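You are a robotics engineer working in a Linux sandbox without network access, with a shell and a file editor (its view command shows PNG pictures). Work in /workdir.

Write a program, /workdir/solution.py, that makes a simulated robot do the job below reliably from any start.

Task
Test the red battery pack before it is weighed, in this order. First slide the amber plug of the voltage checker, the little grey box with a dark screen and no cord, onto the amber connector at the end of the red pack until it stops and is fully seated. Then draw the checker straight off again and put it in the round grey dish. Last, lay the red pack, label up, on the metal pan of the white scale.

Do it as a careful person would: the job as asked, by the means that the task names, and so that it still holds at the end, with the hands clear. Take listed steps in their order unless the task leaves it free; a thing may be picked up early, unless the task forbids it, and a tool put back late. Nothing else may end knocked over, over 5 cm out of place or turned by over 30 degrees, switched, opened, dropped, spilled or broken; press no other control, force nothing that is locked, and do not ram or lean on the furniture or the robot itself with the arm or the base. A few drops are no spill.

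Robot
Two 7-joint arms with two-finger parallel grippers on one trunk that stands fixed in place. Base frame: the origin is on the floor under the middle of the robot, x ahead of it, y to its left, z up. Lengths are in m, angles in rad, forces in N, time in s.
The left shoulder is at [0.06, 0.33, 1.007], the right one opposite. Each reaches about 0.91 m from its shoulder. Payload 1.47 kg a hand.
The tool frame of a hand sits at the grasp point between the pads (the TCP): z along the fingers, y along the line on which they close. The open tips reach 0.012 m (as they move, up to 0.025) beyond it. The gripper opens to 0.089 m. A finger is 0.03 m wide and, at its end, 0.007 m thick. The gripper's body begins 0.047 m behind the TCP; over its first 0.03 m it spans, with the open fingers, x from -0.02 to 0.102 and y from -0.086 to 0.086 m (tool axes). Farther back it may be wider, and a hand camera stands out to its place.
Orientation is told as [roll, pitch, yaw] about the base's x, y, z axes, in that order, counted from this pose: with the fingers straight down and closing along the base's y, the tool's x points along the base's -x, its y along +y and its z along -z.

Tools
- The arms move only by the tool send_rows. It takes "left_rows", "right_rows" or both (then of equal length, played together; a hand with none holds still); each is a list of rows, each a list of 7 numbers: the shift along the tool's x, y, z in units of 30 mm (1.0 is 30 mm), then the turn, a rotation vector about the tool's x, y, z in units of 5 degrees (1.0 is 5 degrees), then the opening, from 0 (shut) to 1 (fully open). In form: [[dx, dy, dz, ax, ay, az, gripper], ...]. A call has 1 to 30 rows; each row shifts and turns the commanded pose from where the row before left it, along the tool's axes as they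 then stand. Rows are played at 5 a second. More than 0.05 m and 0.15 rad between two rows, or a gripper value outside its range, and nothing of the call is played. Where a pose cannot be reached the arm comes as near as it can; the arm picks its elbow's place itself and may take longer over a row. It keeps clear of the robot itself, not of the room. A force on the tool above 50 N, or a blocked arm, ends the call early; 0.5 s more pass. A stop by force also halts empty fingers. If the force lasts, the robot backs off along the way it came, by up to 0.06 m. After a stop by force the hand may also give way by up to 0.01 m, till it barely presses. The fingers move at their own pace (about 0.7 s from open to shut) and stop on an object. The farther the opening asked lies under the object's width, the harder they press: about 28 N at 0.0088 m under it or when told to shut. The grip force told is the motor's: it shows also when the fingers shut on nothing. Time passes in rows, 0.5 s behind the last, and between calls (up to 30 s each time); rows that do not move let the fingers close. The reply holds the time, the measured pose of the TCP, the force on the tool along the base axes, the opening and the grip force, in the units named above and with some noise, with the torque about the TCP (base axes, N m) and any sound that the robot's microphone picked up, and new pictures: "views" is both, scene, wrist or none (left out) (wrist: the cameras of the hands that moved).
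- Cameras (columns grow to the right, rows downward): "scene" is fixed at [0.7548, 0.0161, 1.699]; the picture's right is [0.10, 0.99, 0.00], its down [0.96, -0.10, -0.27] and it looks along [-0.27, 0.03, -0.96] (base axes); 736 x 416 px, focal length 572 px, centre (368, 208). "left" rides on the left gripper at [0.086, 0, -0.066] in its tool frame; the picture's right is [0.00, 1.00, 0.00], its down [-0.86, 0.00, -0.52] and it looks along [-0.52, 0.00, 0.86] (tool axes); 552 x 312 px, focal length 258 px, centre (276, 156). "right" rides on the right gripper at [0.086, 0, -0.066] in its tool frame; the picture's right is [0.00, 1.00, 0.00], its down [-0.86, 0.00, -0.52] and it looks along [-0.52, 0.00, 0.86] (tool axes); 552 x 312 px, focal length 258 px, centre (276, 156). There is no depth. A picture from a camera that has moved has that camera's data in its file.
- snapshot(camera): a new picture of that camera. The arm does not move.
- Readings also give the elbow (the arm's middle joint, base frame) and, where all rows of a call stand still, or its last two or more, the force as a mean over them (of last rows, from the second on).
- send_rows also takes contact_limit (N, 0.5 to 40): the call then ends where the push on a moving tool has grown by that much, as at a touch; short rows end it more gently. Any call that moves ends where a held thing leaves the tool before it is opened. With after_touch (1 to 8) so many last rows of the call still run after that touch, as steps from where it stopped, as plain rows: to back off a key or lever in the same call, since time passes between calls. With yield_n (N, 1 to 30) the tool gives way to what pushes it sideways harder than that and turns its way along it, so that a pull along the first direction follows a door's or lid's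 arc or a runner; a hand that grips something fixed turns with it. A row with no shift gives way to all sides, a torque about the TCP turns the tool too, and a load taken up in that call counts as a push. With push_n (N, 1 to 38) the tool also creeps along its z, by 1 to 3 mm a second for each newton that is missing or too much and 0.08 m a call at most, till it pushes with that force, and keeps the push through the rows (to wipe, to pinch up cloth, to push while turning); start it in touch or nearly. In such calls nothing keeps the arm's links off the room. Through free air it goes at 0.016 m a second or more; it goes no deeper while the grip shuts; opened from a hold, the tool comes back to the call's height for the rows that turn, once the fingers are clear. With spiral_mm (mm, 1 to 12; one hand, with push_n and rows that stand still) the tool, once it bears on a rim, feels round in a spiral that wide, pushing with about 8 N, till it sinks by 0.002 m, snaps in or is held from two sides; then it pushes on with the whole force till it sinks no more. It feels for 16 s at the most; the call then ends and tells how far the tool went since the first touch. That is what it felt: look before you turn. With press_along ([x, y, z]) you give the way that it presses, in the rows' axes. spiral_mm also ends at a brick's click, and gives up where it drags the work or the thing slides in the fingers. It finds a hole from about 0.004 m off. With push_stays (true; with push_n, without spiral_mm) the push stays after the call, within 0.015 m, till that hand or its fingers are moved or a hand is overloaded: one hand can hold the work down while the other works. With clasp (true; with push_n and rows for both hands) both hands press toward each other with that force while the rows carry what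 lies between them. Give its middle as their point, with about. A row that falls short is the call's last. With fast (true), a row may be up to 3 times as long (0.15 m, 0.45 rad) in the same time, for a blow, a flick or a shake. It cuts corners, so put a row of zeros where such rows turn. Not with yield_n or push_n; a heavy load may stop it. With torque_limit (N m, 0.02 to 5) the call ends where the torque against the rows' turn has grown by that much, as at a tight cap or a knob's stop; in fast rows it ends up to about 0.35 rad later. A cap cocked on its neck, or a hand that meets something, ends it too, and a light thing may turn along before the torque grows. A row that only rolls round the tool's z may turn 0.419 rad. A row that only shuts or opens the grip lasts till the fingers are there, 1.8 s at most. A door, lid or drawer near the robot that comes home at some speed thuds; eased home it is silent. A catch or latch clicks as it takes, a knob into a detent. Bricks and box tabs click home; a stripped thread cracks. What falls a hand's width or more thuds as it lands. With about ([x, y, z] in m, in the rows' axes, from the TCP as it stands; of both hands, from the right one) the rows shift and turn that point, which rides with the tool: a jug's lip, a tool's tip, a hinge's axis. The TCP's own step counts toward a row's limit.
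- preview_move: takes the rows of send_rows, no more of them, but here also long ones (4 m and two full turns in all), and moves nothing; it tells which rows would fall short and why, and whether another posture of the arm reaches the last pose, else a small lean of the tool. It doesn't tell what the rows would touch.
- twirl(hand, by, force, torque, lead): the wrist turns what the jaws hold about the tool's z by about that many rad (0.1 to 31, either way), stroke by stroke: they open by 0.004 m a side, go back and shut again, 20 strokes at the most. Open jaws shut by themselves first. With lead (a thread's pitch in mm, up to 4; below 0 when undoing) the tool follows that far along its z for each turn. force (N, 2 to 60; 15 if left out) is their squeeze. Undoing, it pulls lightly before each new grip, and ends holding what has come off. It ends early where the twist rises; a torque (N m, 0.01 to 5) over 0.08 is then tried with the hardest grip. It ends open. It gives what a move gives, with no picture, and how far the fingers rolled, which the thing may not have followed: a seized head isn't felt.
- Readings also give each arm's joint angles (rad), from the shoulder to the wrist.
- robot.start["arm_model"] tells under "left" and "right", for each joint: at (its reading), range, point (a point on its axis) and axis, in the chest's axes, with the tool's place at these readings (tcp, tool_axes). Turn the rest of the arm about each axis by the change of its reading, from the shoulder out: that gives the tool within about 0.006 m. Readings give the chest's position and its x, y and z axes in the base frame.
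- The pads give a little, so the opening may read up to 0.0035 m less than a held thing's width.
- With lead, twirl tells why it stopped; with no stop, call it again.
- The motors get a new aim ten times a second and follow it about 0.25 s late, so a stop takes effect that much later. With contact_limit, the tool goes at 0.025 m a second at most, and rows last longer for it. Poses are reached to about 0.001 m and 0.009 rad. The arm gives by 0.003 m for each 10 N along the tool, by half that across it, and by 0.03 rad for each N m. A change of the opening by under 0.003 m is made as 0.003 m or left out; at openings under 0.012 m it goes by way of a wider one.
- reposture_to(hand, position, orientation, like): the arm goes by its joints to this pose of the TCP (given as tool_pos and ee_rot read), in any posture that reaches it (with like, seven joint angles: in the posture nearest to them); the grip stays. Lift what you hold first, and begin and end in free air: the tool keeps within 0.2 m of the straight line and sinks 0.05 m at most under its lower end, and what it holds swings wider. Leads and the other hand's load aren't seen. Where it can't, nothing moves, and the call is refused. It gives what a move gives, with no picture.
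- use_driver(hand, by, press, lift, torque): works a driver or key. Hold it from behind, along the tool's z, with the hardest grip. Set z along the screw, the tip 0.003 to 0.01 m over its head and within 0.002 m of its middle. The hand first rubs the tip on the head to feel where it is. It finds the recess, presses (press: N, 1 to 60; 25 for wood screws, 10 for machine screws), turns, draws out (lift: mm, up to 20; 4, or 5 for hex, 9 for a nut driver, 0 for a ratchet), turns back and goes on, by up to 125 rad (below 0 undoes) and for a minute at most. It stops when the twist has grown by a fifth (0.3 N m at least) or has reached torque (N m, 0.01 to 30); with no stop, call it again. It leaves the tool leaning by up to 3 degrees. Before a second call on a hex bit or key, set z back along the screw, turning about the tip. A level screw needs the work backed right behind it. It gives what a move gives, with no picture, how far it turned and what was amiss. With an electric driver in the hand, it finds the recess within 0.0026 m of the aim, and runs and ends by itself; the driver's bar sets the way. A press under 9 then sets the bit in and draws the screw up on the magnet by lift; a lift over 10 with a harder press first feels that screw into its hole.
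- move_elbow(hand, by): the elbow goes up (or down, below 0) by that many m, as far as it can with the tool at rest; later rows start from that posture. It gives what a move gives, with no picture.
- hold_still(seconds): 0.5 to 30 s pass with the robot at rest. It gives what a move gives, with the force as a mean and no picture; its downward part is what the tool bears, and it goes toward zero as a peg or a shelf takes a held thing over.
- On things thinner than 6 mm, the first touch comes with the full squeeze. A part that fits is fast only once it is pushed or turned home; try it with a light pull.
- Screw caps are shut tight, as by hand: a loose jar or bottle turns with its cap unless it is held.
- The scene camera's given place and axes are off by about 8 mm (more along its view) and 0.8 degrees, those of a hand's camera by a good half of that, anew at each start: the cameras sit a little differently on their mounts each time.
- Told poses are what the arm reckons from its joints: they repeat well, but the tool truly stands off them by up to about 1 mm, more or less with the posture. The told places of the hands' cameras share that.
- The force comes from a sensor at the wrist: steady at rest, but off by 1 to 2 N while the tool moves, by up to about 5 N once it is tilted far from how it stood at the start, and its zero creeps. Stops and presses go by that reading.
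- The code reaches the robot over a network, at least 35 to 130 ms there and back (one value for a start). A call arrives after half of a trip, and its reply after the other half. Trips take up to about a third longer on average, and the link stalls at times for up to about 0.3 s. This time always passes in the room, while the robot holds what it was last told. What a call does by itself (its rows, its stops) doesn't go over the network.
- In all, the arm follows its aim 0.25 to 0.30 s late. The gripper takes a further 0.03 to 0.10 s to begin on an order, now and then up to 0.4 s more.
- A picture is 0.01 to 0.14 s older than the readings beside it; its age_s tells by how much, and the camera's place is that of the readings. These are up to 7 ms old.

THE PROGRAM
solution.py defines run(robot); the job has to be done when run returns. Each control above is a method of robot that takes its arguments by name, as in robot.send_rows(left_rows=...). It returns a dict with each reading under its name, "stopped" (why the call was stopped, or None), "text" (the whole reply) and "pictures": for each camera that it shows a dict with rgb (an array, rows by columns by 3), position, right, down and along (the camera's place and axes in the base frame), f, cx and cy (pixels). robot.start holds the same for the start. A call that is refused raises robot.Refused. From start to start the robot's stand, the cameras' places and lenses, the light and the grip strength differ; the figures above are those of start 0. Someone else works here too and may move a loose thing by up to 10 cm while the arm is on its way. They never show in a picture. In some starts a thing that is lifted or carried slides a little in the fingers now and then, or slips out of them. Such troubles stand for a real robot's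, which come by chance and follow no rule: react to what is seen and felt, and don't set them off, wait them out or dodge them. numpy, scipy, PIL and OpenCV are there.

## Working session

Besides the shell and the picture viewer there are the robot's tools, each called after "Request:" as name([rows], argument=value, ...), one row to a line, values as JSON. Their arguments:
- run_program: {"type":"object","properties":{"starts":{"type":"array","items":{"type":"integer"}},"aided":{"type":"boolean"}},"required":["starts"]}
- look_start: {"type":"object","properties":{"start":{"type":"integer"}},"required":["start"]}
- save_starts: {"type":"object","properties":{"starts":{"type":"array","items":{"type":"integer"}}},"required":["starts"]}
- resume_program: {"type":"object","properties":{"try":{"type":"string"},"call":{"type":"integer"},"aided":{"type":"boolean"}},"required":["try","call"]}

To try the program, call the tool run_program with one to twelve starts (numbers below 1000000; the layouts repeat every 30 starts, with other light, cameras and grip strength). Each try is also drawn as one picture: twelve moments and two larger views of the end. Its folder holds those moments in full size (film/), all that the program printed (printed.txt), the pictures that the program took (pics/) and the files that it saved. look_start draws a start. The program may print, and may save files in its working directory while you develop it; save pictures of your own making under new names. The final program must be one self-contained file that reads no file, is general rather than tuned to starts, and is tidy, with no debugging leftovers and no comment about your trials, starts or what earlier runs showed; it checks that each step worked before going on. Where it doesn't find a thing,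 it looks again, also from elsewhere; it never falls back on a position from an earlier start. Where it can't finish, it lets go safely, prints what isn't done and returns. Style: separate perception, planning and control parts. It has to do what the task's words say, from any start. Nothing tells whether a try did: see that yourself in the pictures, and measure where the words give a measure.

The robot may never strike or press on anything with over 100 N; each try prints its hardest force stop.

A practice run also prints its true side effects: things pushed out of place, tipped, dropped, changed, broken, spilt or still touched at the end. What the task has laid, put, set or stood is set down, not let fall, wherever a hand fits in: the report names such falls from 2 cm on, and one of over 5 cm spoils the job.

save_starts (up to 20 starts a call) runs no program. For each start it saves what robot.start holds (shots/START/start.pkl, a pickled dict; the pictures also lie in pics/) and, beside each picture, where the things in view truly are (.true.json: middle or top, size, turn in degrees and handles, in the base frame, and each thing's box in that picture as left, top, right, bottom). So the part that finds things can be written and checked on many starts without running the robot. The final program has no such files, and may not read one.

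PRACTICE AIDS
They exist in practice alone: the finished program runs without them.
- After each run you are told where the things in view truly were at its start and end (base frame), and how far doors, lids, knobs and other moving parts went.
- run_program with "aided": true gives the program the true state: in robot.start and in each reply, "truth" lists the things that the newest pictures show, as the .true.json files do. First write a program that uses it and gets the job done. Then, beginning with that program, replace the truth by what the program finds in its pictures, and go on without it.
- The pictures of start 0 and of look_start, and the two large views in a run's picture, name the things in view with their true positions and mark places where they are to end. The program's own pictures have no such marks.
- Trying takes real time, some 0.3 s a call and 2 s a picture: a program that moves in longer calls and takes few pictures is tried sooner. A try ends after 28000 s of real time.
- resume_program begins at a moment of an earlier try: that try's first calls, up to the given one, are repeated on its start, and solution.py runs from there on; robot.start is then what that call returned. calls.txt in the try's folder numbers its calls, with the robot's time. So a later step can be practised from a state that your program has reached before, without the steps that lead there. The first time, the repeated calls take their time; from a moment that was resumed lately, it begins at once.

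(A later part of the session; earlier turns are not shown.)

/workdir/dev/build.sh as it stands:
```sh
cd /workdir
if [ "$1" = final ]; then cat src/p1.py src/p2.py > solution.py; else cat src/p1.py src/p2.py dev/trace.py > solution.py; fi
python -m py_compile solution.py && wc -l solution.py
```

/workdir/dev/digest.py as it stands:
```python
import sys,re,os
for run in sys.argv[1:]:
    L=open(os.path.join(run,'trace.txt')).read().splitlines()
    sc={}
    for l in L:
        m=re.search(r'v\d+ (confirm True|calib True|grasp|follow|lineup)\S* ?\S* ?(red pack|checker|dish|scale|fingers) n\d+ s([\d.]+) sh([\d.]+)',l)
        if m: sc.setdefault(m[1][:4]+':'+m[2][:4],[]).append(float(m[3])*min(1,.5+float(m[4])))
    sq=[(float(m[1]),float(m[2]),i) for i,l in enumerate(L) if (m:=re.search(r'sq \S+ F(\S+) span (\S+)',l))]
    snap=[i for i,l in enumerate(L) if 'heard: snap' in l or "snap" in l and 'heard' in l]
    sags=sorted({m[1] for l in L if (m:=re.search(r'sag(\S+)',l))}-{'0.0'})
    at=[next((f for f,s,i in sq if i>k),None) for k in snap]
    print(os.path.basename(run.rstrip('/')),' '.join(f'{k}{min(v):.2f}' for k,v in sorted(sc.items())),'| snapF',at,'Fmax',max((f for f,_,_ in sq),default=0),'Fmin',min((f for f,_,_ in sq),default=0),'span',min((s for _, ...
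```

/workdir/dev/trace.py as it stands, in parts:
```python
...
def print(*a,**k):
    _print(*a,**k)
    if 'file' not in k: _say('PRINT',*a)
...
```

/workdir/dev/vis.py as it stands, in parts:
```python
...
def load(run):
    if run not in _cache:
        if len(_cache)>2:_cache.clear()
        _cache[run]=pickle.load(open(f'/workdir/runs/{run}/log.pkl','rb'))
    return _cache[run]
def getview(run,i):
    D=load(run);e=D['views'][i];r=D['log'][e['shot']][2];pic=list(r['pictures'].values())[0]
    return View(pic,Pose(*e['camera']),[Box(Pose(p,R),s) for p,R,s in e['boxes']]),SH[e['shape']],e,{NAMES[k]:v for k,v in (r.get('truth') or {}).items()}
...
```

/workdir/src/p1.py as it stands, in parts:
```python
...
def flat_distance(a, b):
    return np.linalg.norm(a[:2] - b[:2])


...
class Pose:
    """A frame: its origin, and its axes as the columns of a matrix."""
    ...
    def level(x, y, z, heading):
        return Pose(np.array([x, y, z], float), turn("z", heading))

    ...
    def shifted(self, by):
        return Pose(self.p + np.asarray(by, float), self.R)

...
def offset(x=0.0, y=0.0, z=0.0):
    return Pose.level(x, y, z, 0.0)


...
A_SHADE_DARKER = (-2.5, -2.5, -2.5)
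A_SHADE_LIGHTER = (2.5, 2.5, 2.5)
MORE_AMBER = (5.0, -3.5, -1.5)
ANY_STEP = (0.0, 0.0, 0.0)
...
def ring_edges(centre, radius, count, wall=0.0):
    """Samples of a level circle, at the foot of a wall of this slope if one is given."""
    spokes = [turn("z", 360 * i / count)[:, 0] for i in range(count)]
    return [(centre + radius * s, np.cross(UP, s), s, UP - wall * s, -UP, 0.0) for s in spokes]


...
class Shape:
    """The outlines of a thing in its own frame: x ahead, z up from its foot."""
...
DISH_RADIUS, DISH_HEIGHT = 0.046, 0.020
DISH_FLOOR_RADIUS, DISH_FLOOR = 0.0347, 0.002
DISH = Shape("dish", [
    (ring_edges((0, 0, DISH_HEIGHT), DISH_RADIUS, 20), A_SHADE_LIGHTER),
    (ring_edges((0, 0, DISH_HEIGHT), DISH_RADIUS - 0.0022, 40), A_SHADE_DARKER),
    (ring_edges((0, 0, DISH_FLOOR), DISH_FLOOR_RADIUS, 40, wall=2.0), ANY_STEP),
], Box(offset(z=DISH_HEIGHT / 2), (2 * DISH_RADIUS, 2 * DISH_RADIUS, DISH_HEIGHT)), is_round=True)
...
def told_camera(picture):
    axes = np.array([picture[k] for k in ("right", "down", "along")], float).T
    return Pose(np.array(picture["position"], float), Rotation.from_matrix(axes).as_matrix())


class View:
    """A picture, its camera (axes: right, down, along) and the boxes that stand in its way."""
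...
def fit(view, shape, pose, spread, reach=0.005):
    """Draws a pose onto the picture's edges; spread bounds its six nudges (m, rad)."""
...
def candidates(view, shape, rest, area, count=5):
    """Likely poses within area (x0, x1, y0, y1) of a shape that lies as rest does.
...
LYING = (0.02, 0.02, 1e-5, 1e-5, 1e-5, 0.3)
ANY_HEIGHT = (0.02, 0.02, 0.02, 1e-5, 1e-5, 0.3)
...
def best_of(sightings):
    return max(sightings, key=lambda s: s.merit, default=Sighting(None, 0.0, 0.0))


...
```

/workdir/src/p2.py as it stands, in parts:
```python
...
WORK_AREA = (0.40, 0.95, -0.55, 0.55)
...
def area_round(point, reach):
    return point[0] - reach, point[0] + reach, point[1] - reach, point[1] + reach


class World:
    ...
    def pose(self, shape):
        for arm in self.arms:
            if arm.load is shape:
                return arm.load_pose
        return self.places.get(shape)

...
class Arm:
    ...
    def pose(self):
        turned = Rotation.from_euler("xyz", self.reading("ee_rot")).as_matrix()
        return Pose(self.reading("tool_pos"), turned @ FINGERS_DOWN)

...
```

```bash
cd /workdir && grep -n " dish n\|PRINT\|stopped" runs/016_start15/trace.txt | cut -c1-200; cat > dev/t20.py <<'E'
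exec(open('/workdir/dev/vis.py').read()); exec(open('/workdir/src/p2.py').read())
import os
def mk(a,b,n=20):
    return Shape("dish",[(ring_edges((0,0,DISH_HEIGHT),DISH_RADIUS,n),a),(ring_edges((0,0,DISH_HEIGHT),DISH_RADIUS-0.0022,40),b),(ring_edges((0,0,DISH_FLOOR),DISH_FLOOR_RADIUS,40,wall=2.0),ANY_STEP)],DISH.bounds,is_round=True)
V={'now':DISH,'outer any':mk(ANY_STEP,A_SHADE_DARKER),'outer few':mk(A_SHADE_LIGHTER,A_SHADE_DARKER,8),'strong':mk((5,5,5),(-4,-4,-4))}
res={k:([],[]) for k in V}
runs=[os.path.basename(r) for r in sorted(glob.glob('/workdir/runs/01[689]*')+glob.glob('/workdir/runs/02[016]*')) if '016_start15' not in r][int(sys.argv[1])::2]
for run in runs:
    D=load(run); seen=set(); dish=None
    for i,e in enumerate(D['views']):
        if e['shape']=='dish' and e['tag']=='confirm True': dish=Pose(*e['pose'])
    for i,e in enumerate(D['views']):
        if e['shot'] in seen or e['shape']=='fingers' or not e['tag'].startswith(('confirm','spot')): continue
        seen.add(e['shot']); v,sh,e,T=getview(run,i); c=e['pose'][0]
        for k,S in V.items():
            if sh is DISH:
                s=fit(v,S,Pose(*e['pose']).shifted((.001,-.001,0)),LYING); res[k][0].append((s.merit,s.shown<.8,flat_distance(s.pose.p,np.array(T[DISH]['centre'])) if DISH in T else 0))
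            if sh is not DISH and i%2: continue
            ss=[fit(v,S,p,ANY_HEIGHT) for p in candidates(v,S,offset(z=.75),area_round(c,.15))]
            ss=[fit(v,S,Pose.level(*s.pose.p[:2],dish.p[2],0),LYING) for s in ss]
            bad=[s for s in ss if flat_distance(s.pose.p,dish.p)>0.004]
            if bad: b=best_of(bad); res[k][1].append((b.merit,flat_distance(b.pose.p,dish.p)<.02))
pickle.dump(res,open(f'/tmp/t20_{sys.argv[1]}.pkl','wb'))
E
(python dev/t20.py 0 &  python dev/t20.py 1; wait); python - <<'E'
import pickle,numpy as np
np.set_printoptions(precision=2,suppress=True)
a,b=(pickle.load(open(f'/tmp/t20_{i}.pkl','rb')) for i in(0,1))
for k in a:
    t=np.array(a[k][0]+b[k][0]);f=np.array(a[k][1]+b[k][1])
    print(k,'| held',np.percentile(t[t[:,1]==1,0],[0,10,50]),'top',np.percentile(t[t[:,1]==0,0],[0,10,50]),'err',np.percentile(t[:,2],[50,100])*1e3,'| false far',np.percentile(f[f[:,1]==0,0],[100,99,90]),'near',np.percentile(f[f[:,1]==1,0],[100,90]))
E
```

```text
11:  22.5     v4 confirm True dish n6 s0.69 sh1.00 (590.6 170.4 750.1 h0.0 p-0.0 r0.0) d (-0.0 0.0 0.0 h0.0 p-0.0 r0.0) err [0.6 0.4 0.1] tilt0 yaw-90.0
27:  49.1   # 35 send_rows stopped: stopped in row 17 (left hand): the force on the tool changed by as much as was asked; the commanded pose now lies on the row's line, as far along as t heard: None
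37:  76.7   # 55 send_rows stopped: stopped in row 8 (right hand): the force on the tool changed by as much as was asked; the commanded pose now lies on the row's line, as far along as t heard: None
65: 114.7   # 93 send_rows stopped:  heard: snap
83: 127.7   # 109 send_rows stopped:  heard: pop
91: 135.1     v34 confirm False dish n1 s0.36 sh0.67 (591.7 173.7 750.1 h0.0 p-0.0 r-0.0) d (1.1 3.3 -0.0 h0.0 p-0.0 r-0.0) err [-1.3 -6.3  0.1] tilt0 yaw-91.0
92: 135.1     v35 confirm True dish n6 s0.65 sh0.71 (593.4 181.4 750.1 h-0.0 p-0.0 r0.0) d (-0.0 0.0 -0.0 h0.0 p-0.0 r0.0) err [0.4 1.4 0.1] tilt0 yaw-91.0
95: 136.7     v37 confirm True dish n1 s0.69 sh0.65 (593.4 181.1 750.1 h-0.0 p0.0 r0.0) d (0.0 -0.3 0.0 h-0.0 p0.0 r0.0) err [0.4 1.1 0.1] tilt0 yaw-91.0
97: 141.1   # 122 send_rows stopped: stopped in row 18 (left hand): the force on the tool changed by as much as was asked; the commanded pose now lies on the row's line, as far along as t heard: None
99: 149.4     v38 confirm True dish n6 s0.69 sh1.00 (594.2 180.4 750.1 h-0.0 p0.0 r-0.0) d (0.0 -0.0 0.0 h0.0 p0.0 r-0.0) err [0.2 0.4 0.1] tilt0 yaw-91.0
110: 164.6   # 143 send_rows stopped: stopped in row 8 (right hand): the force on the tool changed by as much as was asked; the commanded pose now lies on the row's line, as far along as t heard: None
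117: 176.7 PRINT Done: the pack is tested and on the pan, and the checker is in the dish.
now | held [0.52 0.57 0.62] top [0.5  0.64 0.68] err [0.89 2.15] | false far [0.46 0.4  0.33] near [0.73 0.3 ]
outer any | held [0.64 0.72 0.76] top [0.54 0.65 0.69] err [0.88 2.15] | false far [0.51 0.47 0.38] near [0.78 0.37]
outer few | held [0.57 0.61 0.66] top [0.51 0.66 0.7 ] err [0.89 2.18] | false far [0.5  0.44 0.35] near [0.76 0.35]
strong | held [0.55 0.59 0.64] top [0.51 0.66 0.7 ] err [0.88 2.15] | false far [0.52 0.44 0.35] near [0.75 0.34]
```

```bash
cd /workdir && sed -n 11,27p runs/016_start15/trace.txt | cut -c1-190; cat > dev/t21.py <<'E'
exec(open('/workdir/dev/vis.py').read()); exec(open('/workdir/src/p2.py').read())
import os
def mk(a,b,n=20):
    return Shape("dish",[(ring_edges((0,0,DISH_HEIGHT),DISH_RADIUS,n),a),(ring_edges((0,0,DISH_HEIGHT),DISH_RADIUS-0.0022,40),b),(ring_edges((0,0,DISH_FLOOR),DISH_FLOOR_RADIUS,40,wall=2.0),ANY_STEP)],DISH.bounds,is_round=True)
V={'now':DISH,'outer any':mk(ANY_STEP,A_SHADE_DARKER)}
res={k:[] for k in V}
for run in [os.path.basename(r) for r in sorted(glob.glob('/workdir/runs/01[689]*')+glob.glob('/workdir/runs/02[016]*'))]:
    D=load(run)
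    dish=[Pose(*e['pose']) for e in D['views'] if e['shape']=='dish' and e['tag']=='confirm True'][0]
    pics=[r['pictures']['scene'] for n,k,r in D['log'] if n=='snapshot' and k['camera']=='scene']
    for pic in pics[:1]:
        v=View(pic,told_camera(pic))
        for k,S in V.items():
            ss=[fit(v,S,p,LYING) for p in candidates(v,S,offset(z=.75),WORK_AREA)]
            res[k].append((best_of(s for s in ss if flat_distance(s.pose.p,dish.p)<.04).merit,best_of(s for s in ss if flat_distance(s.pose.p,dish.p)>=.04).merit))
for k,r in res.items():
    r=np.array(r); print(k,len(r),'true',np.percentile(r[:,0],[0,10,50]),'false',np.percentile(r[:,1],[100,90,50]),'gap',np.percentile(r[:,0]-r[:,1],[0,10,50]))
E
python dev/t21.py
```

```text
  22.5     v4 confirm True dish n6 s0.69 sh1.00 (590.6 170.4 750.1 h0.0 p-0.0 r0.0) d (-0.0 0.0 0.0 h0.0 p-0.0 r0.0) err [0.6 0.4 0.1] tilt0 yaw-90.0
  22.5 # 13 locate checker [0.6218 0.0733 0.75  ]
  24.5     v5 confirm True checker n21 s0.88 sh1.00 (616.9 70.6 750.1 h-0.1 p-0.0 r-0.0) d (-0.0 -0.1 0.0 h0.0 p-0.0 r-0.0) err [0.9 0.6 0.1] tilt90 yaw-90.0
  27.1 # 17 plug_in
  27.1 # 17 shift checker (610.6 41.3 750.1 h-90.0 p0.0 r0.0)
  27.1 # 18 try_pick checker (180, 0)
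  30.4     v6 confirm False checker n1 s0.03 sh1.00 (615.7 70.7 750.1 h1.3 p-0.0 r-0.0) d (-1.2 0.0 -0.0 h1.4 p-0.0 r-0.0) err [ 59.7 -30.2   0.1] tilt90 yaw-89.0
  30.4     v7 confirm True checker n21 s0.83 sh1.00 (557.0 102.0 750.1 h1.8 p-0.0 r-0.0) d (0.9 -0.1 -0.0 h-0.2 p-0.0 r-0.0) err [1.  1.1 0.1] tilt90 yaw-89.0
  30.4 # 21 try_pick checker (180, 0)
  32.5     v8 confirm True checker n1 s0.82 sh1.00 (557.0 102.1 750.1 h1.4 p0.0 r0.0) d (0.1 0.2 -0.0 h-0.3 p0.0 r0.0) err [1.  1.2 0.1] tilt90 yaw-89.0
  37.6     v9 confirm True checker n1 s0.77 sh1.00 (556.7 101.9 750.1 h1.7 p0.0 r-0.0) d (-0.4 -0.3 0.0 h0.3 p0.0 r-0.0) err [0.7 1.  0.1] tilt90 yaw-89.0
  38.7     v10 grasp checker n1 s0.82 sh0.73 (556.7 102.1 750.2 h1.6 p-0.0 r0.0) d (-0.0 0.1 0.1 h0.1 p-0.0 r0.0) err [0.7 1.2 0.2] tilt90 yaw-89.0
  38.7 # 29 carry checker (610.6 41.3 750.1 h-90.0 p0.0 r0.0)
  42.4     v11 follow sag0.0 checker n30 s0.92 sh0.72 (584.0 71.5 781.2 h-44.0 p-0.3 r0.2) d (-0.0 0.0 3.9 h0.1 p-0.3 r-0.0) err [0.6 1.  0.2] tilt90 yaw-134.0
  44.8     v12 follow sag0.0 checker n30 s0.80 sh0.70 (611.0 41.8 781.1 h-89.8 p-0.2 r0.0) d (-0.2 -0.0 -0.3 h-0.0 p-0.2 r0.0) err [1.  0.8 0.1] tilt90 yaw-180.0
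  44.8 # 34 set_down checker 0.7501069420759565
  49.1   # 35 send_rows stopped: stopped in row 17 (left hand): the force on the tool changed by as much as was asked; the commanded pose now lies on the row's line, as far along as t heard:
now 36 true [0.5753 0.6285 0.7371] false [0.4383 0.4026 0.3113] gap [0.2329 0.3029 0.3871]
outer any 36 true [0.5897 0.713  0.7737] false [0.5082 0.4423 0.3306] gap [0.2401 0.2998 0.4991]
```

```bash
cd /workdir && python - <<'E'
p='src/p1.py'; s=open(p).read()
s=s.replace("A_SHADE_LIGHTER = (2.5, 2.5, 2.5)\n","").replace("DISH_RADIUS, 20), A_SHADE_LIGHTER)","DISH_RADIUS, 20), ANY_STEP)")
open(p,'w').write(s)
E
grep -n "A_SHADE" src/p1.py; ls dev/inject.py; sh dev/build.sh
```

```text
142:A_SHADE_DARKER = (-2.5, -2.5, -2.5)
245:    (ring_edges((0, 0, DISH_HEIGHT), DISH_RADIUS - 0.0022, 40), A_SHADE_DARKER),
1316 solution.py
ls: cannot access 'dev/inject.py': No such file or directory
```

Request:
run_program(starts=[28,29,30,31,32,33,34,35,36,37,38,39], aided=true)

```text
start 28: the program ran to its end; ended at 177 s after 174 calls; force stops 0; side effects: none; picture: runs/027_start28/film.png
truly, at the start (base frame, m): red battery pack middle [0.711, -0.05, 0.76], turned -90.0 degrees; voltage checker middle [0.621, 0.12, 0.756], turned -90.0 degrees; grey parts dish middle [0.59, 0.22, 0.76], turned -90.0 degrees; scale pan top [0.664, -0.26, 0.78], turned -90.0 degrees; scale power button middle [0.572, -0.215, 0.772], slid to -0.0 (shut 0.0, open 0.002); tare button middle [0.572, -0.305, 0.772], slid to -0.0 (shut 0.0, open 0.002); bench scale middle [0.64, -0.26, 0.761], turned -90.0 degrees; scale pan middle [0.664, -0.26, 0.778], slid to 0.0001 (shut -0.001, open 0.004)
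truly, at the end (base frame, m): red battery pack middle [0.665, -0.261, 0.791], turned -179.0 degrees; voltage checker middle [0.591, 0.218, 0.758], turned -180.0 degrees; grey parts dish middle [0.59, 0.22, 0.76], turned -90.0 degrees; scale pan top [0.664, -0.26, 0.78], turned -90.0 degrees; tare button middle [0.572, -0.305, 0.772], slid to -0.0 (shut 0.0, open 0.002); scale power button middle [0.572, -0.215, 0.772], slid to -0.0 (shut 0.0, open 0.002); bench scale middle [0.64, -0.26, 0.761], turned -90.0 degrees; scale pan middle [0.664, -0.26, 0.778], slid to 0.0003 (shut -0.001, open 0.004)
truly, parts that move: scale power button slides from 0 (shut) to 2 (open) mm: -0 at the start, -0 to -0 on the way, -0 at the end; tare button slides from 0 (shut) to 2 (open) mm: -0 at the start, -0 to -0 on the way, -0 at the end; scale pan slides from -1 (shut) to 4 (open) mm: 0.1 at the start, 0.1 to 0.5 on the way, 0.3 at the end; motor bell turns from 0 (shut) to 360 (open) degrees: 0 at the start, 0 to 0 on the way, 0 at the end; pliers handle turns from 0 (shut) to 35 (open) degrees: -0 at the start, -0 to -0 on the way, -0 at the end
Done: the pack is tested and on the pan, and the checker is in the dish.

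start 29: the program ran to its end; ended at 180 s after 176 calls; force stops 0; side effects: none; picture: runs/027_start29/film.png
truly, at the start (base frame, m): red battery pack middle [0.711, -0.05, 0.76], turned -90.0 degrees; voltage checker middle [0.621, 0.12, 0.756], turned -90.0 degrees; grey parts dish middle [0.59, 0.22, 0.76], turned -90.0 degrees; scale pan top [0.664, -0.26, 0.78], turned -90.0 degrees; scale power button middle [0.572, -0.215, 0.772], slid to -0.0 (shut 0.0, open 0.002); tare button middle [0.572, -0.305, 0.772], slid to -0.0 (shut 0.0, open 0.002); bench scale middle [0.64, -0.26, 0.761], turned -90.0 degrees; scale pan middle [0.664, -0.26, 0.778], slid to 0.0001 (shut -0.001, open 0.004)
truly, at the end (base frame, m): red battery pack middle [0.665, -0.26, 0.791], turned 179.0 degrees; voltage checker middle [0.591, 0.218, 0.758], turned 179.0 degrees; grey parts dish middle [0.59, 0.22, 0.76], turned -90.0 degrees; scale pan top [0.664, -0.26, 0.78], turned -90.0 degrees; tare button middle [0.572, -0.305, 0.772], slid to -0.0 (shut 0.0, open 0.002); scale power button middle [0.572, -0.215, 0.772], slid to -0.0 (shut 0.0, open 0.002); bench scale middle [0.64, -0.26, 0.761], turned -90.0 degrees; scale pan middle [0.664, -0.26, 0.778], slid to 0.0003 (shut -0.001, open 0.004)
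truly, parts that move: scale power button slides from 0 (shut) to 2 (open) mm: -0 at the start, -0 to -0 on the way, -0 at the end; tare button slides from 0 (shut) to 2 (open) mm: -0 at the start, -0 to -0 on the way, -0 at the end; scale pan slides from -1 (shut) to 4 (open) mm: 0.1 at the start, 0.1 to 0.5 on the way, 0.3 at the end; pliers handle turns from 0 (shut) to 35 (open) degrees: -0 at the start, -0 to -0 on the way, -0 at the end
Done: the pack is tested and on the pan, and the checker is in the dish.

start 30: the program ran to its end; ended at 181 s after 178 calls; force stops 0; side effects: none; picture: runs/027_start30/film.png
truly, at the start (base frame, m): red battery pack middle [0.711, 0.0, 0.76], turned -90.0 degrees; voltage checker middle [0.621, 0.17, 0.756], turned -90.0 degrees; grey parts dish middle [0.59, 0.27, 0.76], turned -90.0 degrees; scale pan top [0.664, -0.21, 0.78], turned -90.0 degrees; scale power button middle [0.572, -0.165, 0.772], slid to -0.0 (shut 0.0, open 0.002); tare button middle [0.572, -0.255, 0.772], slid to -0.0 (shut 0.0, open 0.002); bench scale middle [0.64, -0.21, 0.761], turned -90.0 degrees; scale pan middle [0.664, -0.21, 0.778], slid to 0.0001 (shut -0.001, open 0.004)
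truly, at the end (base frame, m): red battery pack middle [0.664, -0.211, 0.791], turned -180.0 degrees; voltage checker middle [0.59, 0.27, 0.758], turned 180.0 degrees; grey parts dish middle [0.59, 0.27, 0.76], turned -90.0 degrees; scale pan top [0.664, -0.21, 0.78], turned -90.0 degrees; tare button middle [0.572, -0.255, 0.772], slid to -0.0 (shut 0.0, open 0.002); scale power button middle [0.572, -0.165, 0.772], slid to -0.0 (shut 0.0, open 0.002); bench scale middle [0.64, -0.21, 0.761], turned -90.0 degrees; scale pan middle [0.664, -0.21, 0.778], slid to 0.0003 (shut -0.001, open 0.004)
truly, parts that move: scale power button slides from 0 (shut) to 2 (open) mm: -0 at the start, -0 to -0 on the way, -0 at the end; tare button slides from 0 (shut) to 2 (open) mm: -0 at the start, -0 to -0 on the way, -0 at the end; scale pan slides from -1 (shut) to 4 (open) mm: 0.1 at the start, 0.1 to 0.4 on the way, 0.3 at the end; motor bell turns from 0 (shut) to 360 (open) degrees: 0 at the start, 0 to 0 on the way, 0 at the end; motor bell turns from 0 (shut) to 360 (open) degrees: 0 at the start, 0 to 0 on the way, 0 at the end; motor bell turns from 0 (shut) to 360 (open) degrees: 0 at the start, 0 to 0 on the way, 0 at the end; pliers handle turns from 0 (shut) to 35 (open) degrees: -0 at the start, -0 to -0 on the way, -0 at the end
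Done: the pack is tested and on the pan, and the checker is in the dish.

start 31: the program ran to its end; ended at 237 s after 207 calls; force stops 0; side effects: none; picture: runs/027_start31/film.png
truly, at the start (base frame, m): red battery pack middle [0.711, -0.1, 0.76], turned -90.0 degrees; voltage checker middle [0.621, 0.07, 0.756], turned -90.0 degrees; grey parts dish middle [0.59, 0.17, 0.76], turned -90.0 degrees; scale pan top [0.664, -0.31, 0.78], turned -90.0 degrees; scale power button middle [0.572, -0.265, 0.772], slid to -0.0 (shut 0.0, open 0.002); tare button middle [0.572, -0.355, 0.772], slid to -0.0 (shut 0.0, open 0.002)
truly, at the end (base frame, m): red battery pack middle [0.665, -0.31, 0.791], turned 179.0 degrees; voltage checker middle [0.591, 0.17, 0.758], turned 180.0 degrees; grey parts dish middle [0.591, 0.17, 0.76], turned -90.0 degrees; scale pan top [0.664, -0.31, 0.78], turned -90.0 degrees; tare button middle [0.572, -0.355, 0.772], slid to -0.0 (shut 0.0, open 0.002); scale power button middle [0.572, -0.265, 0.772], slid to -0.0 (shut 0.0, open 0.002); bench scale middle [0.64, -0.31, 0.761], turned -90.0 degrees; scale pan middle [0.664, -0.31, 0.778], slid to 0.0003 (shut -0.001, open 0.004); roll stick middle [0.645, 0.702, 0.816], turned to -0.0 degrees (shut -25.0, open 25.0)
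truly, parts that move: scale power button slides from 0 (shut) to 2 (open) mm: -0 at the start, -0 to -0 on the way, -0 at the end; tare button slides from 0 (shut) to 2 (open) mm: -0 at the start, -0 to -0 on the way, -0 at the end; scale pan slides from -1 (shut) to 4 (open) mm: 0.1 at the start, 0.1 to 0.5 on the way, 0.3 at the end; roll stick turns from -25 (shut) to 25 (open) degrees: -0 at the start, -0 to -0 on the way, -0 at the end; motor bell turns from 0 (shut) to 360 (open) degrees: 0 at the start, 0 to 0 on the way, 0 at the end; pliers handle turns from 0 (shut) to 35 (open) degrees: -0 at the start, -0 to -0 on the way, -0 at the end
Setback: the red pack slipped out of the fingers
Done: the pack is tested and on the pan, and the checker is in the dish.

start 32: the program ran to its end; ended at 192 s after 175 calls; force stops 0; side effects: none; picture: runs/027_start32/film.png
truly, at the start (base frame, m): red battery pack middle [0.711, -0.05, 0.76], turned -90.0 degrees; voltage checker middle [0.621, 0.12, 0.756], turned -90.0 degrees; grey parts dish middle [0.59, 0.22, 0.76], turned -90.0 degrees; scale pan top [0.664, -0.26, 0.78], turned -90.0 degrees; scale power button middle [0.572, -0.215, 0.772], slid to -0.0 (shut 0.0, open 0.002); tare button middle [0.572, -0.305, 0.772], slid to -0.0 (shut 0.0, open 0.002); bench scale middle [0.64, -0.26, 0.761], turned -90.0 degrees; scale pan middle [0.664, -0.26, 0.778], slid to 0.0001 (shut -0.001, open 0.004)
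truly, at the end (base frame, m): red battery pack middle [0.665, -0.262, 0.791], turned -179.0 degrees; voltage checker middle [0.591, 0.219, 0.758], turned 179.0 degrees; grey parts dish middle [0.59, 0.22, 0.76], turned -90.0 degrees; scale pan top [0.664, -0.26, 0.78], turned -90.0 degrees; tare button middle [0.572, -0.305, 0.772], slid to -0.0 (shut 0.0, open 0.002); scale power button middle [0.572, -0.215, 0.772], slid to -0.0 (shut 0.0, open 0.002); bench scale middle [0.64, -0.26, 0.761], turned -90.0 degrees; scale pan middle [0.664, -0.26, 0.778], slid to 0.0003 (shut -0.001, open 0.004)
truly, parts that move: scale power button slides from 0 (shut) to 2 (open) mm: -0 at the start, -0 to -0 on the way, -0 at the end; tare button slides from 0 (shut) to 2 (open) mm: -0 at the start, -0 to -0 on the way, -0 at the end; scale pan slides from -1 (shut) to 4 (open) mm: 0.1 at the start, 0.1 to 0.4 on the way, 0.3 at the end; pliers handle turns from 0 (shut) to 35 (open) degrees: -0 at the start, -0 to -0 on the way, -0 at the end
Done: the pack is tested and on the pan, and the checker is in the dish.

start 33: the program ran to its end; ended at 187 s after 181 calls; force stops 0; side effects: none; picture: runs/027_start33/film.png
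truly, at the start (base frame, m): red battery pack middle [0.711, 0.0, 0.76], turned -90.0 degrees; voltage checker middle [0.621, 0.17, 0.756], turned -90.0 degrees; grey parts dish middle [0.59, 0.27, 0.76], turned -90.0 degrees; scale pan top [0.664, -0.21, 0.78], turned -90.0 degrees; scale power button middle [0.572, -0.165, 0.772], slid to -0.0 (shut 0.0, open 0.002); tare button middle [0.572, -0.255, 0.772], slid to -0.0 (shut 0.0, open 0.002); bench scale middle [0.64, -0.21, 0.761], turned -90.0 degrees; scale pan middle [0.664, -0.21, 0.778], slid to 0.0001 (shut -0.001, open 0.004)
truly, at the end (base frame, m): red battery pack middle [0.662, -0.211, 0.791], turned 180.0 degrees; voltage checker middle [0.592, 0.268, 0.758], turned -180.0 degrees; grey parts dish middle [0.591, 0.27, 0.76], turned -90.0 degrees; scale pan top [0.664, -0.21, 0.78], turned -90.0 degrees; tare button middle [0.572, -0.255, 0.772], slid to -0.0 (shut 0.0, open 0.002); scale power button middle [0.572, -0.165, 0.772], slid to -0.0 (shut 0.0, open 0.002); bench scale middle [0.64, -0.21, 0.761], turned -90.0 degrees; scale pan middle [0.664, -0.21, 0.778], slid to 0.0003 (shut -0.001, open 0.004)
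truly, parts that move: scale power button slides from 0 (shut) to 2 (open) mm: -0 at the start, -0 to -0 on the way, -0 at the end; tare button slides from 0 (shut) to 2 (open) mm: -0 at the start, -0 to -0 on the way, -0 at the end; scale pan slides from -1 (shut) to 4 (open) mm: 0.1 at the start, 0.1 to 0.4 on the way, 0.3 at the end; pliers handle turns from 0 (shut) to 35 (open) degrees: -0 at the start, -0 to -0 on the way, -0 at the end
Done: the pack is tested and on the pan, and the checker is in the dish.

start 34: the program ran to its end; ended at 179 s after 175 calls; force stops 0; side effects: none; picture: runs/027_start34/film.png
truly, at the start (base frame, m): red battery pack middle [0.711, -0.1, 0.76], turned -90.0 degrees; voltage checker middle [0.621, 0.07, 0.756], turned -90.0 degrees; grey parts dish middle [0.59, 0.17, 0.76], turned -90.0 degrees; scale pan top [0.664, -0.31, 0.78], turned -90.0 degrees; scale power button middle [0.572, -0.265, 0.772], slid to -0.0 (shut 0.0, open 0.002); tare button middle [0.572, -0.355, 0.772], slid to -0.0 (shut 0.0, open 0.002); bench scale middle [0.64, -0.31, 0.761], turned -90.0 degrees; scale pan middle [0.664, -0.31, 0.778], slid to 0.0001 (shut -0.001, open 0.004)
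truly, at the end (base frame, m): red battery pack middle [0.665, -0.31, 0.791], turned -180.0 degrees; voltage checker middle [0.591, 0.169, 0.758], turned -180.0 degrees; grey parts dish middle [0.591, 0.17, 0.76], turned -90.0 degrees; scale pan top [0.664, -0.31, 0.78], turned -90.0 degrees; tare button middle [0.572, -0.355, 0.772], slid to -0.0 (shut 0.0, open 0.002); scale power button middle [0.572, -0.265, 0.772], slid to -0.0 (shut 0.0, open 0.002); bench scale middle [0.64, -0.31, 0.761], turned -90.0 degrees; scale pan middle [0.664, -0.31, 0.778], slid to 0.0003 (shut -0.001, open 0.004)
truly, parts that move: scale power button slides from 0 (shut) to 2 (open) mm: -0 at the start, -0 to -0 on the way, -0 at the end; tare button slides from 0 (shut) to 2 (open) mm: -0 at the start, -0 to -0 on the way, -0 at the end; scale pan slides from -1 (shut) to 4 (open) mm: 0.1 at the start, 0.1 to 0.4 on the way, 0.3 at the end; motor bell turns from 0 (shut) to 360 (open) degrees: 0 at the start, 0 to 0 on the way, 0 at the end; motor bell turns from 0 (shut) to 360 (open) degrees: 0 at the start, 0 to 0 on the way, 0 at the end; motor bell turns from 0 (shut) to 360 (open) degrees: 0 at the start, 0 to 0 on the way, 0 at the end; pliers handle turns from 0 (shut) to 35 (open) degrees: -0 at the start, -0 to -0 on the way, -0 at the end
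Done: the pack is tested and on the pan, and the checker is in the dish.

start 35: the program ran to its end; ended at 299 s after 265 calls; force stops 0; side effects: none; picture: runs/027_start35/film.png
truly, at the start (base frame, m): red battery pack middle [0.711, -0.05, 0.76], turned -90.0 degrees; voltage checker middle [0.621, 0.12, 0.756], turned -90.0 degrees; grey parts dish middle [0.59, 0.22, 0.76], turned -90.0 degrees; scale pan top [0.664, -0.26, 0.78], turned -90.0 degrees; scale power button middle [0.572, -0.215, 0.772], slid to -0.0 (shut 0.0, open 0.002); tare button middle [0.572, -0.305, 0.772], slid to -0.0 (shut 0.0, open 0.002); bench scale middle [0.64, -0.26, 0.761], turned -90.0 degrees; scale pan middle [0.664, -0.26, 0.778], slid to 0.0001 (shut -0.001, open 0.004); red propeller nut middle [0.936, 0.17, 0.947], turned -90.0 degrees; motor bell middle [0.936, 0.17, 0.925], turned to 0.0 degrees (shut 0.0, open 360.0)
truly, at the end (base frame, m): red battery pack middle [0.663, -0.259, 0.791], turned 179.0 degrees; voltage checker middle [0.59, 0.219, 0.758], turned 179.0 degrees; grey parts dish middle [0.591, 0.22, 0.76], turned -90.0 degrees; scale pan top [0.664, -0.26, 0.78], turned -90.0 degrees; tare button middle [0.572, -0.305, 0.772], slid to -0.0 (shut 0.0, open 0.002); scale power button middle [0.572, -0.215, 0.772], slid to -0.0 (shut 0.0, open 0.002); bench scale middle [0.64, -0.26, 0.761], turned -90.0 degrees; scale pan middle [0.664, -0.26, 0.778], slid to 0.0003 (shut -0.001, open 0.004)
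truly, parts that move: scale power button slides from 0 (shut) to 2 (open) mm: -0 at the start, -0 to -0 on the way, -0 at the end; tare button slides from 0 (shut) to 2 (open) mm: -0 at the start, -0 to -0 on the way, -0 at the end; scale pan slides from -1 (shut) to 4 (open) mm: 0.1 at the start, 0.1 to 0.4 on the way, 0.3 at the end; motor bell turns from 0 (shut) to 360 (open) degrees: 0 at the start, 0 to 0 on the way, 0 at the end; motor bell turns from 0 (shut) to 360 (open) degrees: 0 at the start, 0 to 0 on the way, 0 at the end; motor bell turns from 0 (shut) to 360 (open) degrees: 0 at the start, 0 to 0 on the way, 0 at the end; pliers handle turns from 0 (shut) to 35 (open) degrees: -0 at the start, -0 to -0 on the way, -0 at the end
Setback: the scale is not to be seen
Setback: the checker slid in the fingers
Done: the pack is tested and on the pan, and the checker is in the dish.

start 36: the program ran to its end; ended at 272 s after 235 calls; force stops 0; side effects: none; picture: runs/027_start36/film.png
truly, at the start (base frame, m): red battery pack middle [0.711, 0.0, 0.76], turned -90.0 degrees; voltage checker middle [0.621, 0.17, 0.756], turned -90.0 degrees; grey parts dish middle [0.59, 0.27, 0.76], turned -90.0 degrees; scale pan top [0.664, -0.21, 0.78], turned -90.0 degrees; scale power button middle [0.572, -0.165, 0.772], slid to -0.0 (shut 0.0, open 0.002); tare button middle [0.572, -0.255, 0.772], slid to -0.0 (shut 0.0, open 0.002); bench scale middle [0.64, -0.21, 0.761], turned -90.0 degrees; scale pan middle [0.664, -0.21, 0.778], slid to 0.0001 (shut -0.001, open 0.004)
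truly, at the end (base frame, m): red battery pack middle [0.664, -0.21, 0.791], turned 180.0 degrees; voltage checker middle [0.589, 0.269, 0.758], turned 179.0 degrees; grey parts dish middle [0.59, 0.27, 0.76], turned -90.0 degrees; scale pan top [0.664, -0.21, 0.78], turned -90.0 degrees; tare button middle [0.572, -0.255, 0.772], slid to -0.0 (shut 0.0, open 0.002); scale power button middle [0.572, -0.165, 0.772], slid to -0.0 (shut 0.0, open 0.002); bench scale middle [0.64, -0.21, 0.761], turned -90.0 degrees; scale pan middle [0.664, -0.21, 0.778], slid to 0.0003 (shut -0.001, open 0.004)
truly, parts that move: scale power button slides from 0 (shut) to 2 (open) mm: -0 at the start, -0 to -0 on the way, -0 at the end; tare button slides from 0 (shut) to 2 (open) mm: -0 at the start, -0 to -0 on the way, -0 at the end; scale pan slides from -1 (shut) to 4 (open) mm: 0.1 at the start, 0.1 to 0.3 on the way, 0.3 at the end; motor bell turns from 0 (shut) to 360 (open) degrees: 0 at the start, 0 to 0 on the way, 0 at the end; motor bell turns from 0 (shut) to 360 (open) degrees: 0 at the start, 0 to 0 on the way, 0 at the end; motor bell turns from 0 (shut) to 360 (open) degrees: 0 at the start, 0 to 0 on the way, 0 at the end; pliers handle turns from 0 (shut) to 35 (open) degrees: -0 at the start, -0 to -0 on the way, -0 at the end
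Setback: the checker does not lie where it was put
Done: the pack is tested and on the pan, and the checker is in the dish.

start 37: the program ran to its end; ended at 231 s after 210 calls; force stops 0; side effects: none; picture: runs/027_start37/film.png
truly, at the start (base frame, m): red battery pack middle [0.711, -0.1, 0.76], turned -90.0 degrees; voltage checker middle [0.621, 0.07, 0.756], turned -90.0 degrees; grey parts dish middle [0.59, 0.17, 0.76], turned -90.0 degrees; scale pan top [0.664, -0.31, 0.78], turned -90.0 degrees; tare button middle [0.572, -0.355, 0.772], slid to -0.0 (shut 0.0, open 0.002); scale power button middle [0.572, -0.265, 0.772], slid to -0.0 (shut 0.0, open 0.002); scale pan middle [0.664, -0.31, 0.778], slid to 0.0001 (shut -0.001, open 0.004); bench scale middle [0.64, -0.31, 0.761], turned -90.0 degrees; red propeller nut middle [0.936, -0.22, 0.947], turned -90.0 degrees; motor bell middle [0.936, -0.22, 0.925], turned to 0.0 degrees (shut 0.0, open 360.0); five-wire signal lead middle [0.907, -0.256, 0.757], turned -90.0 degrees; four-wire signal lead middle [0.957, -0.319, 0.758], turned -90.0 degrees
truly, at the end (base frame, m): red battery pack middle [0.665, -0.311, 0.791], turned 180.0 degrees; voltage checker middle [0.59, 0.169, 0.758], turned 180.0 degrees; grey parts dish middle [0.591, 0.17, 0.76], turned -90.0 degrees; scale pan top [0.664, -0.31, 0.78], turned -90.0 degrees; tare button middle [0.572, -0.355, 0.772], slid to -0.0 (shut 0.0, open 0.002); scale power button middle [0.572, -0.265, 0.772], slid to -0.0 (shut 0.0, open 0.002); bench scale middle [0.64, -0.31, 0.761], turned -90.0 degrees; scale pan middle [0.664, -0.31, 0.778], slid to 0.0003 (shut -0.001, open 0.004)
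truly, parts that move: tare button slides from 0 (shut) to 2 (open) mm: -0 at the start, -0 to -0 on the way, -0 at the end; scale power button slides from 0 (shut) to 2 (open) mm: -0 at the start, -0 to -0 on the way, -0 at the end; scale pan slides from -1 (shut) to 4 (open) mm: 0.1 at the start, 0.1 to 0.4 on the way, 0.3 at the end; motor bell turns from 0 (shut) to 360 (open) degrees: 0 at the start, 0 to 0 on the way, 0 at the end; motor bell turns from 0 (shut) to 360 (open) degrees: 0 at the start, 0 to 0 on the way, 0 at the end; motor bell turns from 0 (shut) to 360 (open) degrees: 0 at the start, 0 to 0 on the way, 0 at the end; pliers handle turns from 0 (shut) to 35 (open) degrees: -0 at the start, -0 to -0 on the way, -0 at the end
Setback: the red pack has slid too far in the fingers
Done: the pack is tested and on the pan, and the checker is in the dish.

start 38: the program ran to its end; ended at 197 s after 177 calls; force stops 0; side effects: none; picture: runs/027_start38/film.png
truly, at the start (base frame, m): red battery pack middle [0.711, -0.05, 0.76], turned -90.0 degrees; voltage checker middle [0.621, 0.12, 0.756], turned -90.0 degrees; grey parts dish middle [0.59, 0.22, 0.76], turned -90.0 degrees; scale pan top [0.664, -0.26, 0.78], turned -90.0 degrees; scale power button middle [0.572, -0.215, 0.772], slid to -0.0 (shut 0.0, open 0.002); tare button middle [0.572, -0.305, 0.772], slid to -0.0 (shut 0.0, open 0.002); bench scale middle [0.64, -0.26, 0.761], turned -90.0 degrees; scale pan middle [0.664, -0.26, 0.778], slid to 0.0001 (shut -0.001, open 0.004)
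truly, at the end (base frame, m): red battery pack middle [0.665, -0.258, 0.791], turned -180.0 degrees; voltage checker middle [0.59, 0.218, 0.758], turned -180.0 degrees; grey parts dish middle [0.591, 0.22, 0.76], turned -90.0 degrees; scale pan top [0.664, -0.26, 0.78], turned -90.0 degrees; tare button middle [0.572, -0.305, 0.772], slid to -0.0 (shut 0.0, open 0.002); scale power button middle [0.572, -0.215, 0.772], slid to -0.0 (shut 0.0, open 0.002); bench scale middle [0.64, -0.26, 0.761], turned -90.0 degrees; scale pan middle [0.664, -0.26, 0.778], slid to 0.0003 (shut -0.001, open 0.004); roll stick middle [0.645, 0.752, 0.816], turned to -0.0 degrees (shut -25.0, open 25.0)
truly, parts that move: scale power button slides from 0 (shut) to 2 (open) mm: -0 at the start, -0 to -0 on the way, -0 at the end; tare button slides from 0 (shut) to 2 (open) mm: -0 at the start, -0 to -0 on the way, -0 at the end; scale pan slides from -1 (shut) to 4 (open) mm: 0.1 at the start, 0.1 to 0.3 on the way, 0.3 at the end; roll stick turns from -25 (shut) to 25 (open) degrees: -0 at the start, -0 to -0 on the way, -0 at the end; motor bell turns from 0 (shut) to 360 (open) degrees: 0 at the start, 0 to 0 on the way, 0 at the end; motor bell turns from 0 (shut) to 360 (open) degrees: 0 at the start, 0 to 0 on the way, 0 at the end; motor bell turns from 0 (shut) to 360 (open) degrees: 0 at the start, 0 to 0 on the way, 0 at the end; pliers handle turns from 0 (shut) to 35 (open) degrees: -0 at the start, -0 to -0 on the way, -0 at the end
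Done: the pack is tested and on the pan, and the checker is in the dish.

start 39: the program ran to its end; ended at 177 s after 176 calls; force stops 0; side effects: none; picture: runs/027_start39/film.png
truly, at the start (base frame, m): red battery pack middle [0.711, -0.1, 0.76], turned -90.0 degrees; voltage checker middle [0.621, 0.07, 0.756], turned -90.0 degrees; grey parts dish middle [0.59, 0.17, 0.76], turned -90.0 degrees; scale pan top [0.664, -0.31, 0.78], turned -90.0 degrees; scale power button middle [0.572, -0.265, 0.772], slid to -0.0 (shut 0.0, open 0.002); tare button middle [0.572, -0.355, 0.772], slid to -0.0 (shut 0.0, open 0.002); bench scale middle [0.64, -0.31, 0.761], turned -90.0 degrees; scale pan middle [0.664, -0.31, 0.778], slid to 0.0001 (shut -0.001, open 0.004)
truly, at the end (base frame, m): red battery pack middle [0.663, -0.312, 0.791], turned -180.0 degrees; voltage checker middle [0.59, 0.168, 0.758], turned -180.0 degrees; grey parts dish middle [0.59, 0.17, 0.76], turned -90.0 degrees; scale pan top [0.664, -0.31, 0.78], turned -90.0 degrees; tare button middle [0.572, -0.355, 0.772], slid to -0.0 (shut 0.0, open 0.002); scale power button middle [0.572, -0.265, 0.772], slid to -0.0 (shut 0.0, open 0.002); bench scale middle [0.64, -0.31, 0.761], turned -90.0 degrees; scale pan middle [0.664, -0.31, 0.778], slid to 0.0003 (shut -0.001, open 0.004)
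truly, parts that move: scale power button slides from 0 (shut) to 2 (open) mm: -0 at the start, -0 to -0 on the way, -0 at the end; tare button slides from 0 (shut) to 2 (open) mm: -0 at the start, -0 to -0 on the way, -0 at the end; scale pan slides from -1 (shut) to 4 (open) mm: 0.1 at the start, 0.1 to 0.4 on the way, 0.3 at the end; pliers handle turns from 0 (shut) to 35 (open) degrees: -0 at the start, -0 to -0 on the way, -0 at the end
Done: the pack is tested and on the pan, and the checker is in the dish.
```

```bash
cd /workdir && python dev/digest.py runs/027* | cut -c1-300; sed -n 1,30p runs/027_start35/trace.txt | cut -c1-200
```

```text
027_start28 cali:fing0.81 conf:chec0.69 conf:dish0.68 conf:red 0.70 conf:scal0.73 foll:chec0.65 foll:red 0.67 gras:chec0.74 gras:red 0.60 line:red 0.63 | snapF [16.3] Fmax 20.3 Fmin -7.5 span 87.2 ['0.284'] sags [] false 0
027_start29 cali:fing0.85 conf:chec0.70 conf:dish0.68 conf:red 0.80 conf:scal0.76 foll:chec0.55 foll:red 0.69 gras:chec0.73 gras:red 0.63 line:red 0.54 | snapF [16.8] Fmax 22.1 Fmin -6.7 span 87.7 ['0.262'] sags [] false 0
027_start30 cali:fing0.77 conf:chec0.70 conf:dish0.69 conf:red 0.74 conf:scal0.80 foll:chec0.62 foll:red 0.72 gras:chec0.71 gras:red 0.72 line:red 0.58 | snapF [16.4] Fmax 22.1 Fmin -7.8 span 85.8 ['0.3'] sags [] false 0
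027_start31 cali:fing0.92 conf:chec0.65 conf:dish0.67 conf:red 0.65 conf:scal0.68 foll:chec0.64 foll:red 0.66 gras:chec0.73 gras:red 0.63 line:red 0.56 | snapF [16.8] Fmax 21.7 Fmin -6.2 span 85.7 ['0.236'] sags ['2.6'] false 0
027_start32 cali:fing0.92 conf:chec0.68 conf:dish0.68 conf:red 0.75 conf:scal0.74 foll:chec0.55 foll:red 0.65 gras:chec0.70 gras:red 0.57 line:red 0.68 | snapF [17.3] Fmax 22.2 Fmin -5.5 span 86.6 ['0.267'] sags [] false 0
027_start33 cali:fing0.88 conf:chec0.69 conf:dish0.70 conf:red 0.78 conf:scal0.65 foll:chec0.61 foll:red 0.66 gras:chec0.78 gras:red 0.72 line:red 0.74 | snapF [18.0] Fmax 23.2 Fmin -9.2 span 87.5 ['0.216'] sags [] false 0
027_start34 cali:fing0.88 conf:chec0.73 conf:dish0.70 conf:red 0.81 conf:scal0.78 foll:chec0.67 foll:red 0.72 gras:chec0.81 gras:red 0.73 line:red 0.75 | snapF [15.6] Fmax 20.8 Fmin -7.4 span 87.4 ['0.278'] sags [] false 1
027_start35 cali:fing0.79 conf:chec0.57 conf:dish0.63 conf:red 0.77 conf:scal0.74 foll:chec0.37 foll:red 0.71 gras:chec0.56 gras:red 0.70 line:red 0.54 | snapF [16.9] Fmax 22.5 Fmin -6.3 span 89.0 ['0.312'] sags ['12.5'] false 8
027_start36 cali:fing0.92 conf:chec0.72 conf:dish0.70 conf:red 0.76 conf:scal0.76 foll:chec0.60 foll:red 0.66 gras:chec0.74 gras:red 0.65 line:red 0.69 | snapF [16.7] Fmax 21.6 Fmin -9.0 span 85.8 ['0.155'] sags [] false 1
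027_start37 cali:fing0.94 conf:chec0.71 conf:dish0.70 conf:red 0.70 conf:scal0.66 foll:chec0.62 foll:red 0.68 gras:chec0.70 gras:red 0.65 line:red 0.69 | snapF [16.9] Fmax 22.8 Fmin -8.0 span 87.3 ['0.192'] sags ['1.6', '14.8'] false 0
027_start38 cali:fing0.84 conf:chec0.60 conf:dish0.64 conf:red 0.71 conf:scal0.69 foll:chec0.47 foll:red 0.61 gras:chec0.58 gras:red 0.60 line:red 0.43 | snapF [17.7] Fmax 22.2 Fmin -7.9 span 87.5 ['0.28'] sags [] false 0
027_start39 cali:fing0.96 conf:chec0.67 conf:dish0.67 conf:red 0.77 conf:scal0.66 foll:chec0.48 foll:red 0.69 gras:chec0.70 gras:red 0.68 line:red 0.63 | snapF [17.4] Fmax 22.4 Fmin -6.6 span 84.7 ['0.17'] sags [] false 0
   0.0 # 0 clear_hands
   0.0 # 0 survey
   7.8     glimpse {'red pack': array([ 0.6987, -0.0538]), 'checker': array([0.5979, 0.1183]), 'dish': array([0.5724, 0.2195]), 'scale': array([ 0.6425, -0.2675])}
   7.8 # 3 locate scale [ 0.6425 -0.2675  0.75  ]
  13.7     v0 calib False fingers n28 s0.69 sh0.94 (8.7 -2.6 -7.0 h1.1 p0.2 r-2.2) d (-0.0 -0.1 -0.1 h0.1 p0.1 r-0.4) 
  15.7     glimpse {'scale': array([ 0.6425, -0.2675])}
  18.5     v1 calib False fingers n28 s0.69 sh0.94 (8.7 -2.6 -7.0 h1.1 p0.1 r-2.2) d (-0.0 -0.1 -0.0 h0.1 p0.1 r-0.4) 
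  20.5     v2 calib False fingers n28 s0.60 sh0.92 (5.2 -1.1 -6.9 h0.1 p0.1 r-0.1) d (-0.2 -0.0 -0.0 h0.0 p-0.0 r-0.0) 
  23.0     v3 calib False fingers n28 s0.68 sh0.98 (8.9 1.1 -4.1 h-0.2 p0.4 r0.5) d (-0.0 0.0 -0.1 h0.0 p0.2 r0.1) 
  26.0     v4 calib False fingers n28 s0.59 sh1.00 (9.3 -3.6 -3.6 h0.4 p0.5 r-0.5) d (0.1 -0.1 -0.3 h0.2 p0.2 r-0.3) 
  28.5     v5 calib False fingers n28 s0.68 sh0.98 (8.9 -3.2 -4.4 h0.3 p0.2 r-0.8) d (-0.1 -0.1 -0.0 h-0.1 p0.1 r-0.2) 
  31.7     v6 calib False fingers n28 s0.69 sh0.94 (8.7 -2.6 -6.9 h1.0 p0.1 r-2.2) d (0.1 -0.1 -0.1 h0.0 p0.1 r-0.5) 
  34.2     v7 calib True fingers n28 s0.82 sh0.97 (12.6 -1.2 -6.9 h0.0 p0.5 r-0.4) d (0.0 -0.1 -0.0 h-0.1 p0.2 r-0.2) 
  34.2     v8 spot False scale n10 s0.27 sh0.69 (673.8 46.3 752.5 h98.0 p0.0 r0.0) d (0.3 0.1 2.5 h2.0 p0.0 r0.0) 
  34.2 PRINT Setback: the scale is not to be seen
  34.2 # 29 clear_hands
  34.2 # 29 survey
  37.6     glimpse {'red pack': array([ 0.6987, -0.0538]), 'checker': array([0.5979, 0.1183]), 'dish': array([0.5724, 0.2195]), 'scale': array([ 0.6426, -0.2674])}
  37.6 # 32 locate scale [ 0.6426 -0.2674  0.75  ]
  44.0     v9 confirm True scale n11 s0.77 sh1.00 (662.5 -259.6 749.6 h-0.3 p-0.0 r0.0) d (-0.1 0.1 -0.0 h0.0 p-0.0 r0.0) err [-1.5  0.5 -0.4] tilt0 yaw-90.0
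  44.0 # 35 locate red pack [ 0.6987 -0.0538  0.75  ]
  47.1     v10 confirm True red pack n41 s0.86 sh1.00 (716.4 -49.4 749.6 h179.8 p-0.0 r-0.0) d (-0.3 0.1 0.0 h-0.0 p-0.0 r-0.0) err [-0.1  0.6 -0.4] tilt90 yaw-90.0
  50.0 # 39 locate dish [0.5724 0.2195 0.75  ]
  52.3     v11 calib True fingers n28 s0.79 sh0.97 (-6.9 -1.5 1.0 h-0.1 p-0.2 r0.0) d (-0.0 -0.0 0.0 h-0.0 p-0.1 r-0.0) 
  52.3     v12 confirm True dish n6 s0.70 sh1.00 (591.3 220.2 749.9 h-0.0 p-0.0 r0.0) d (0.0 -0.0 0.0 h-0.0 p-0.0 r0.0) err [ 1.3  0.2 -0.1] tilt0 yaw-90.0
  52.3 # 42 locate checker [0.5979 0.1183 0.75  ]
  54.5     v13 confirm True checker n41 s0.85 sh1.00 (618.0 120.1 749.9 h-0.2 p0.0 r0.0) d (0.1 0.0 0.0 h-0.0 p0.0 r0.0) err [ 2.   0.1 -0.1] tilt90 yaw-90.0
  57.7 # 46 plug_in
  57.7 # 46 shift checker (611.3 61.3 749.9 h-90.0 p0.0 r0.0)
  57.7 # 47 try_pick checker (180, 0)
```

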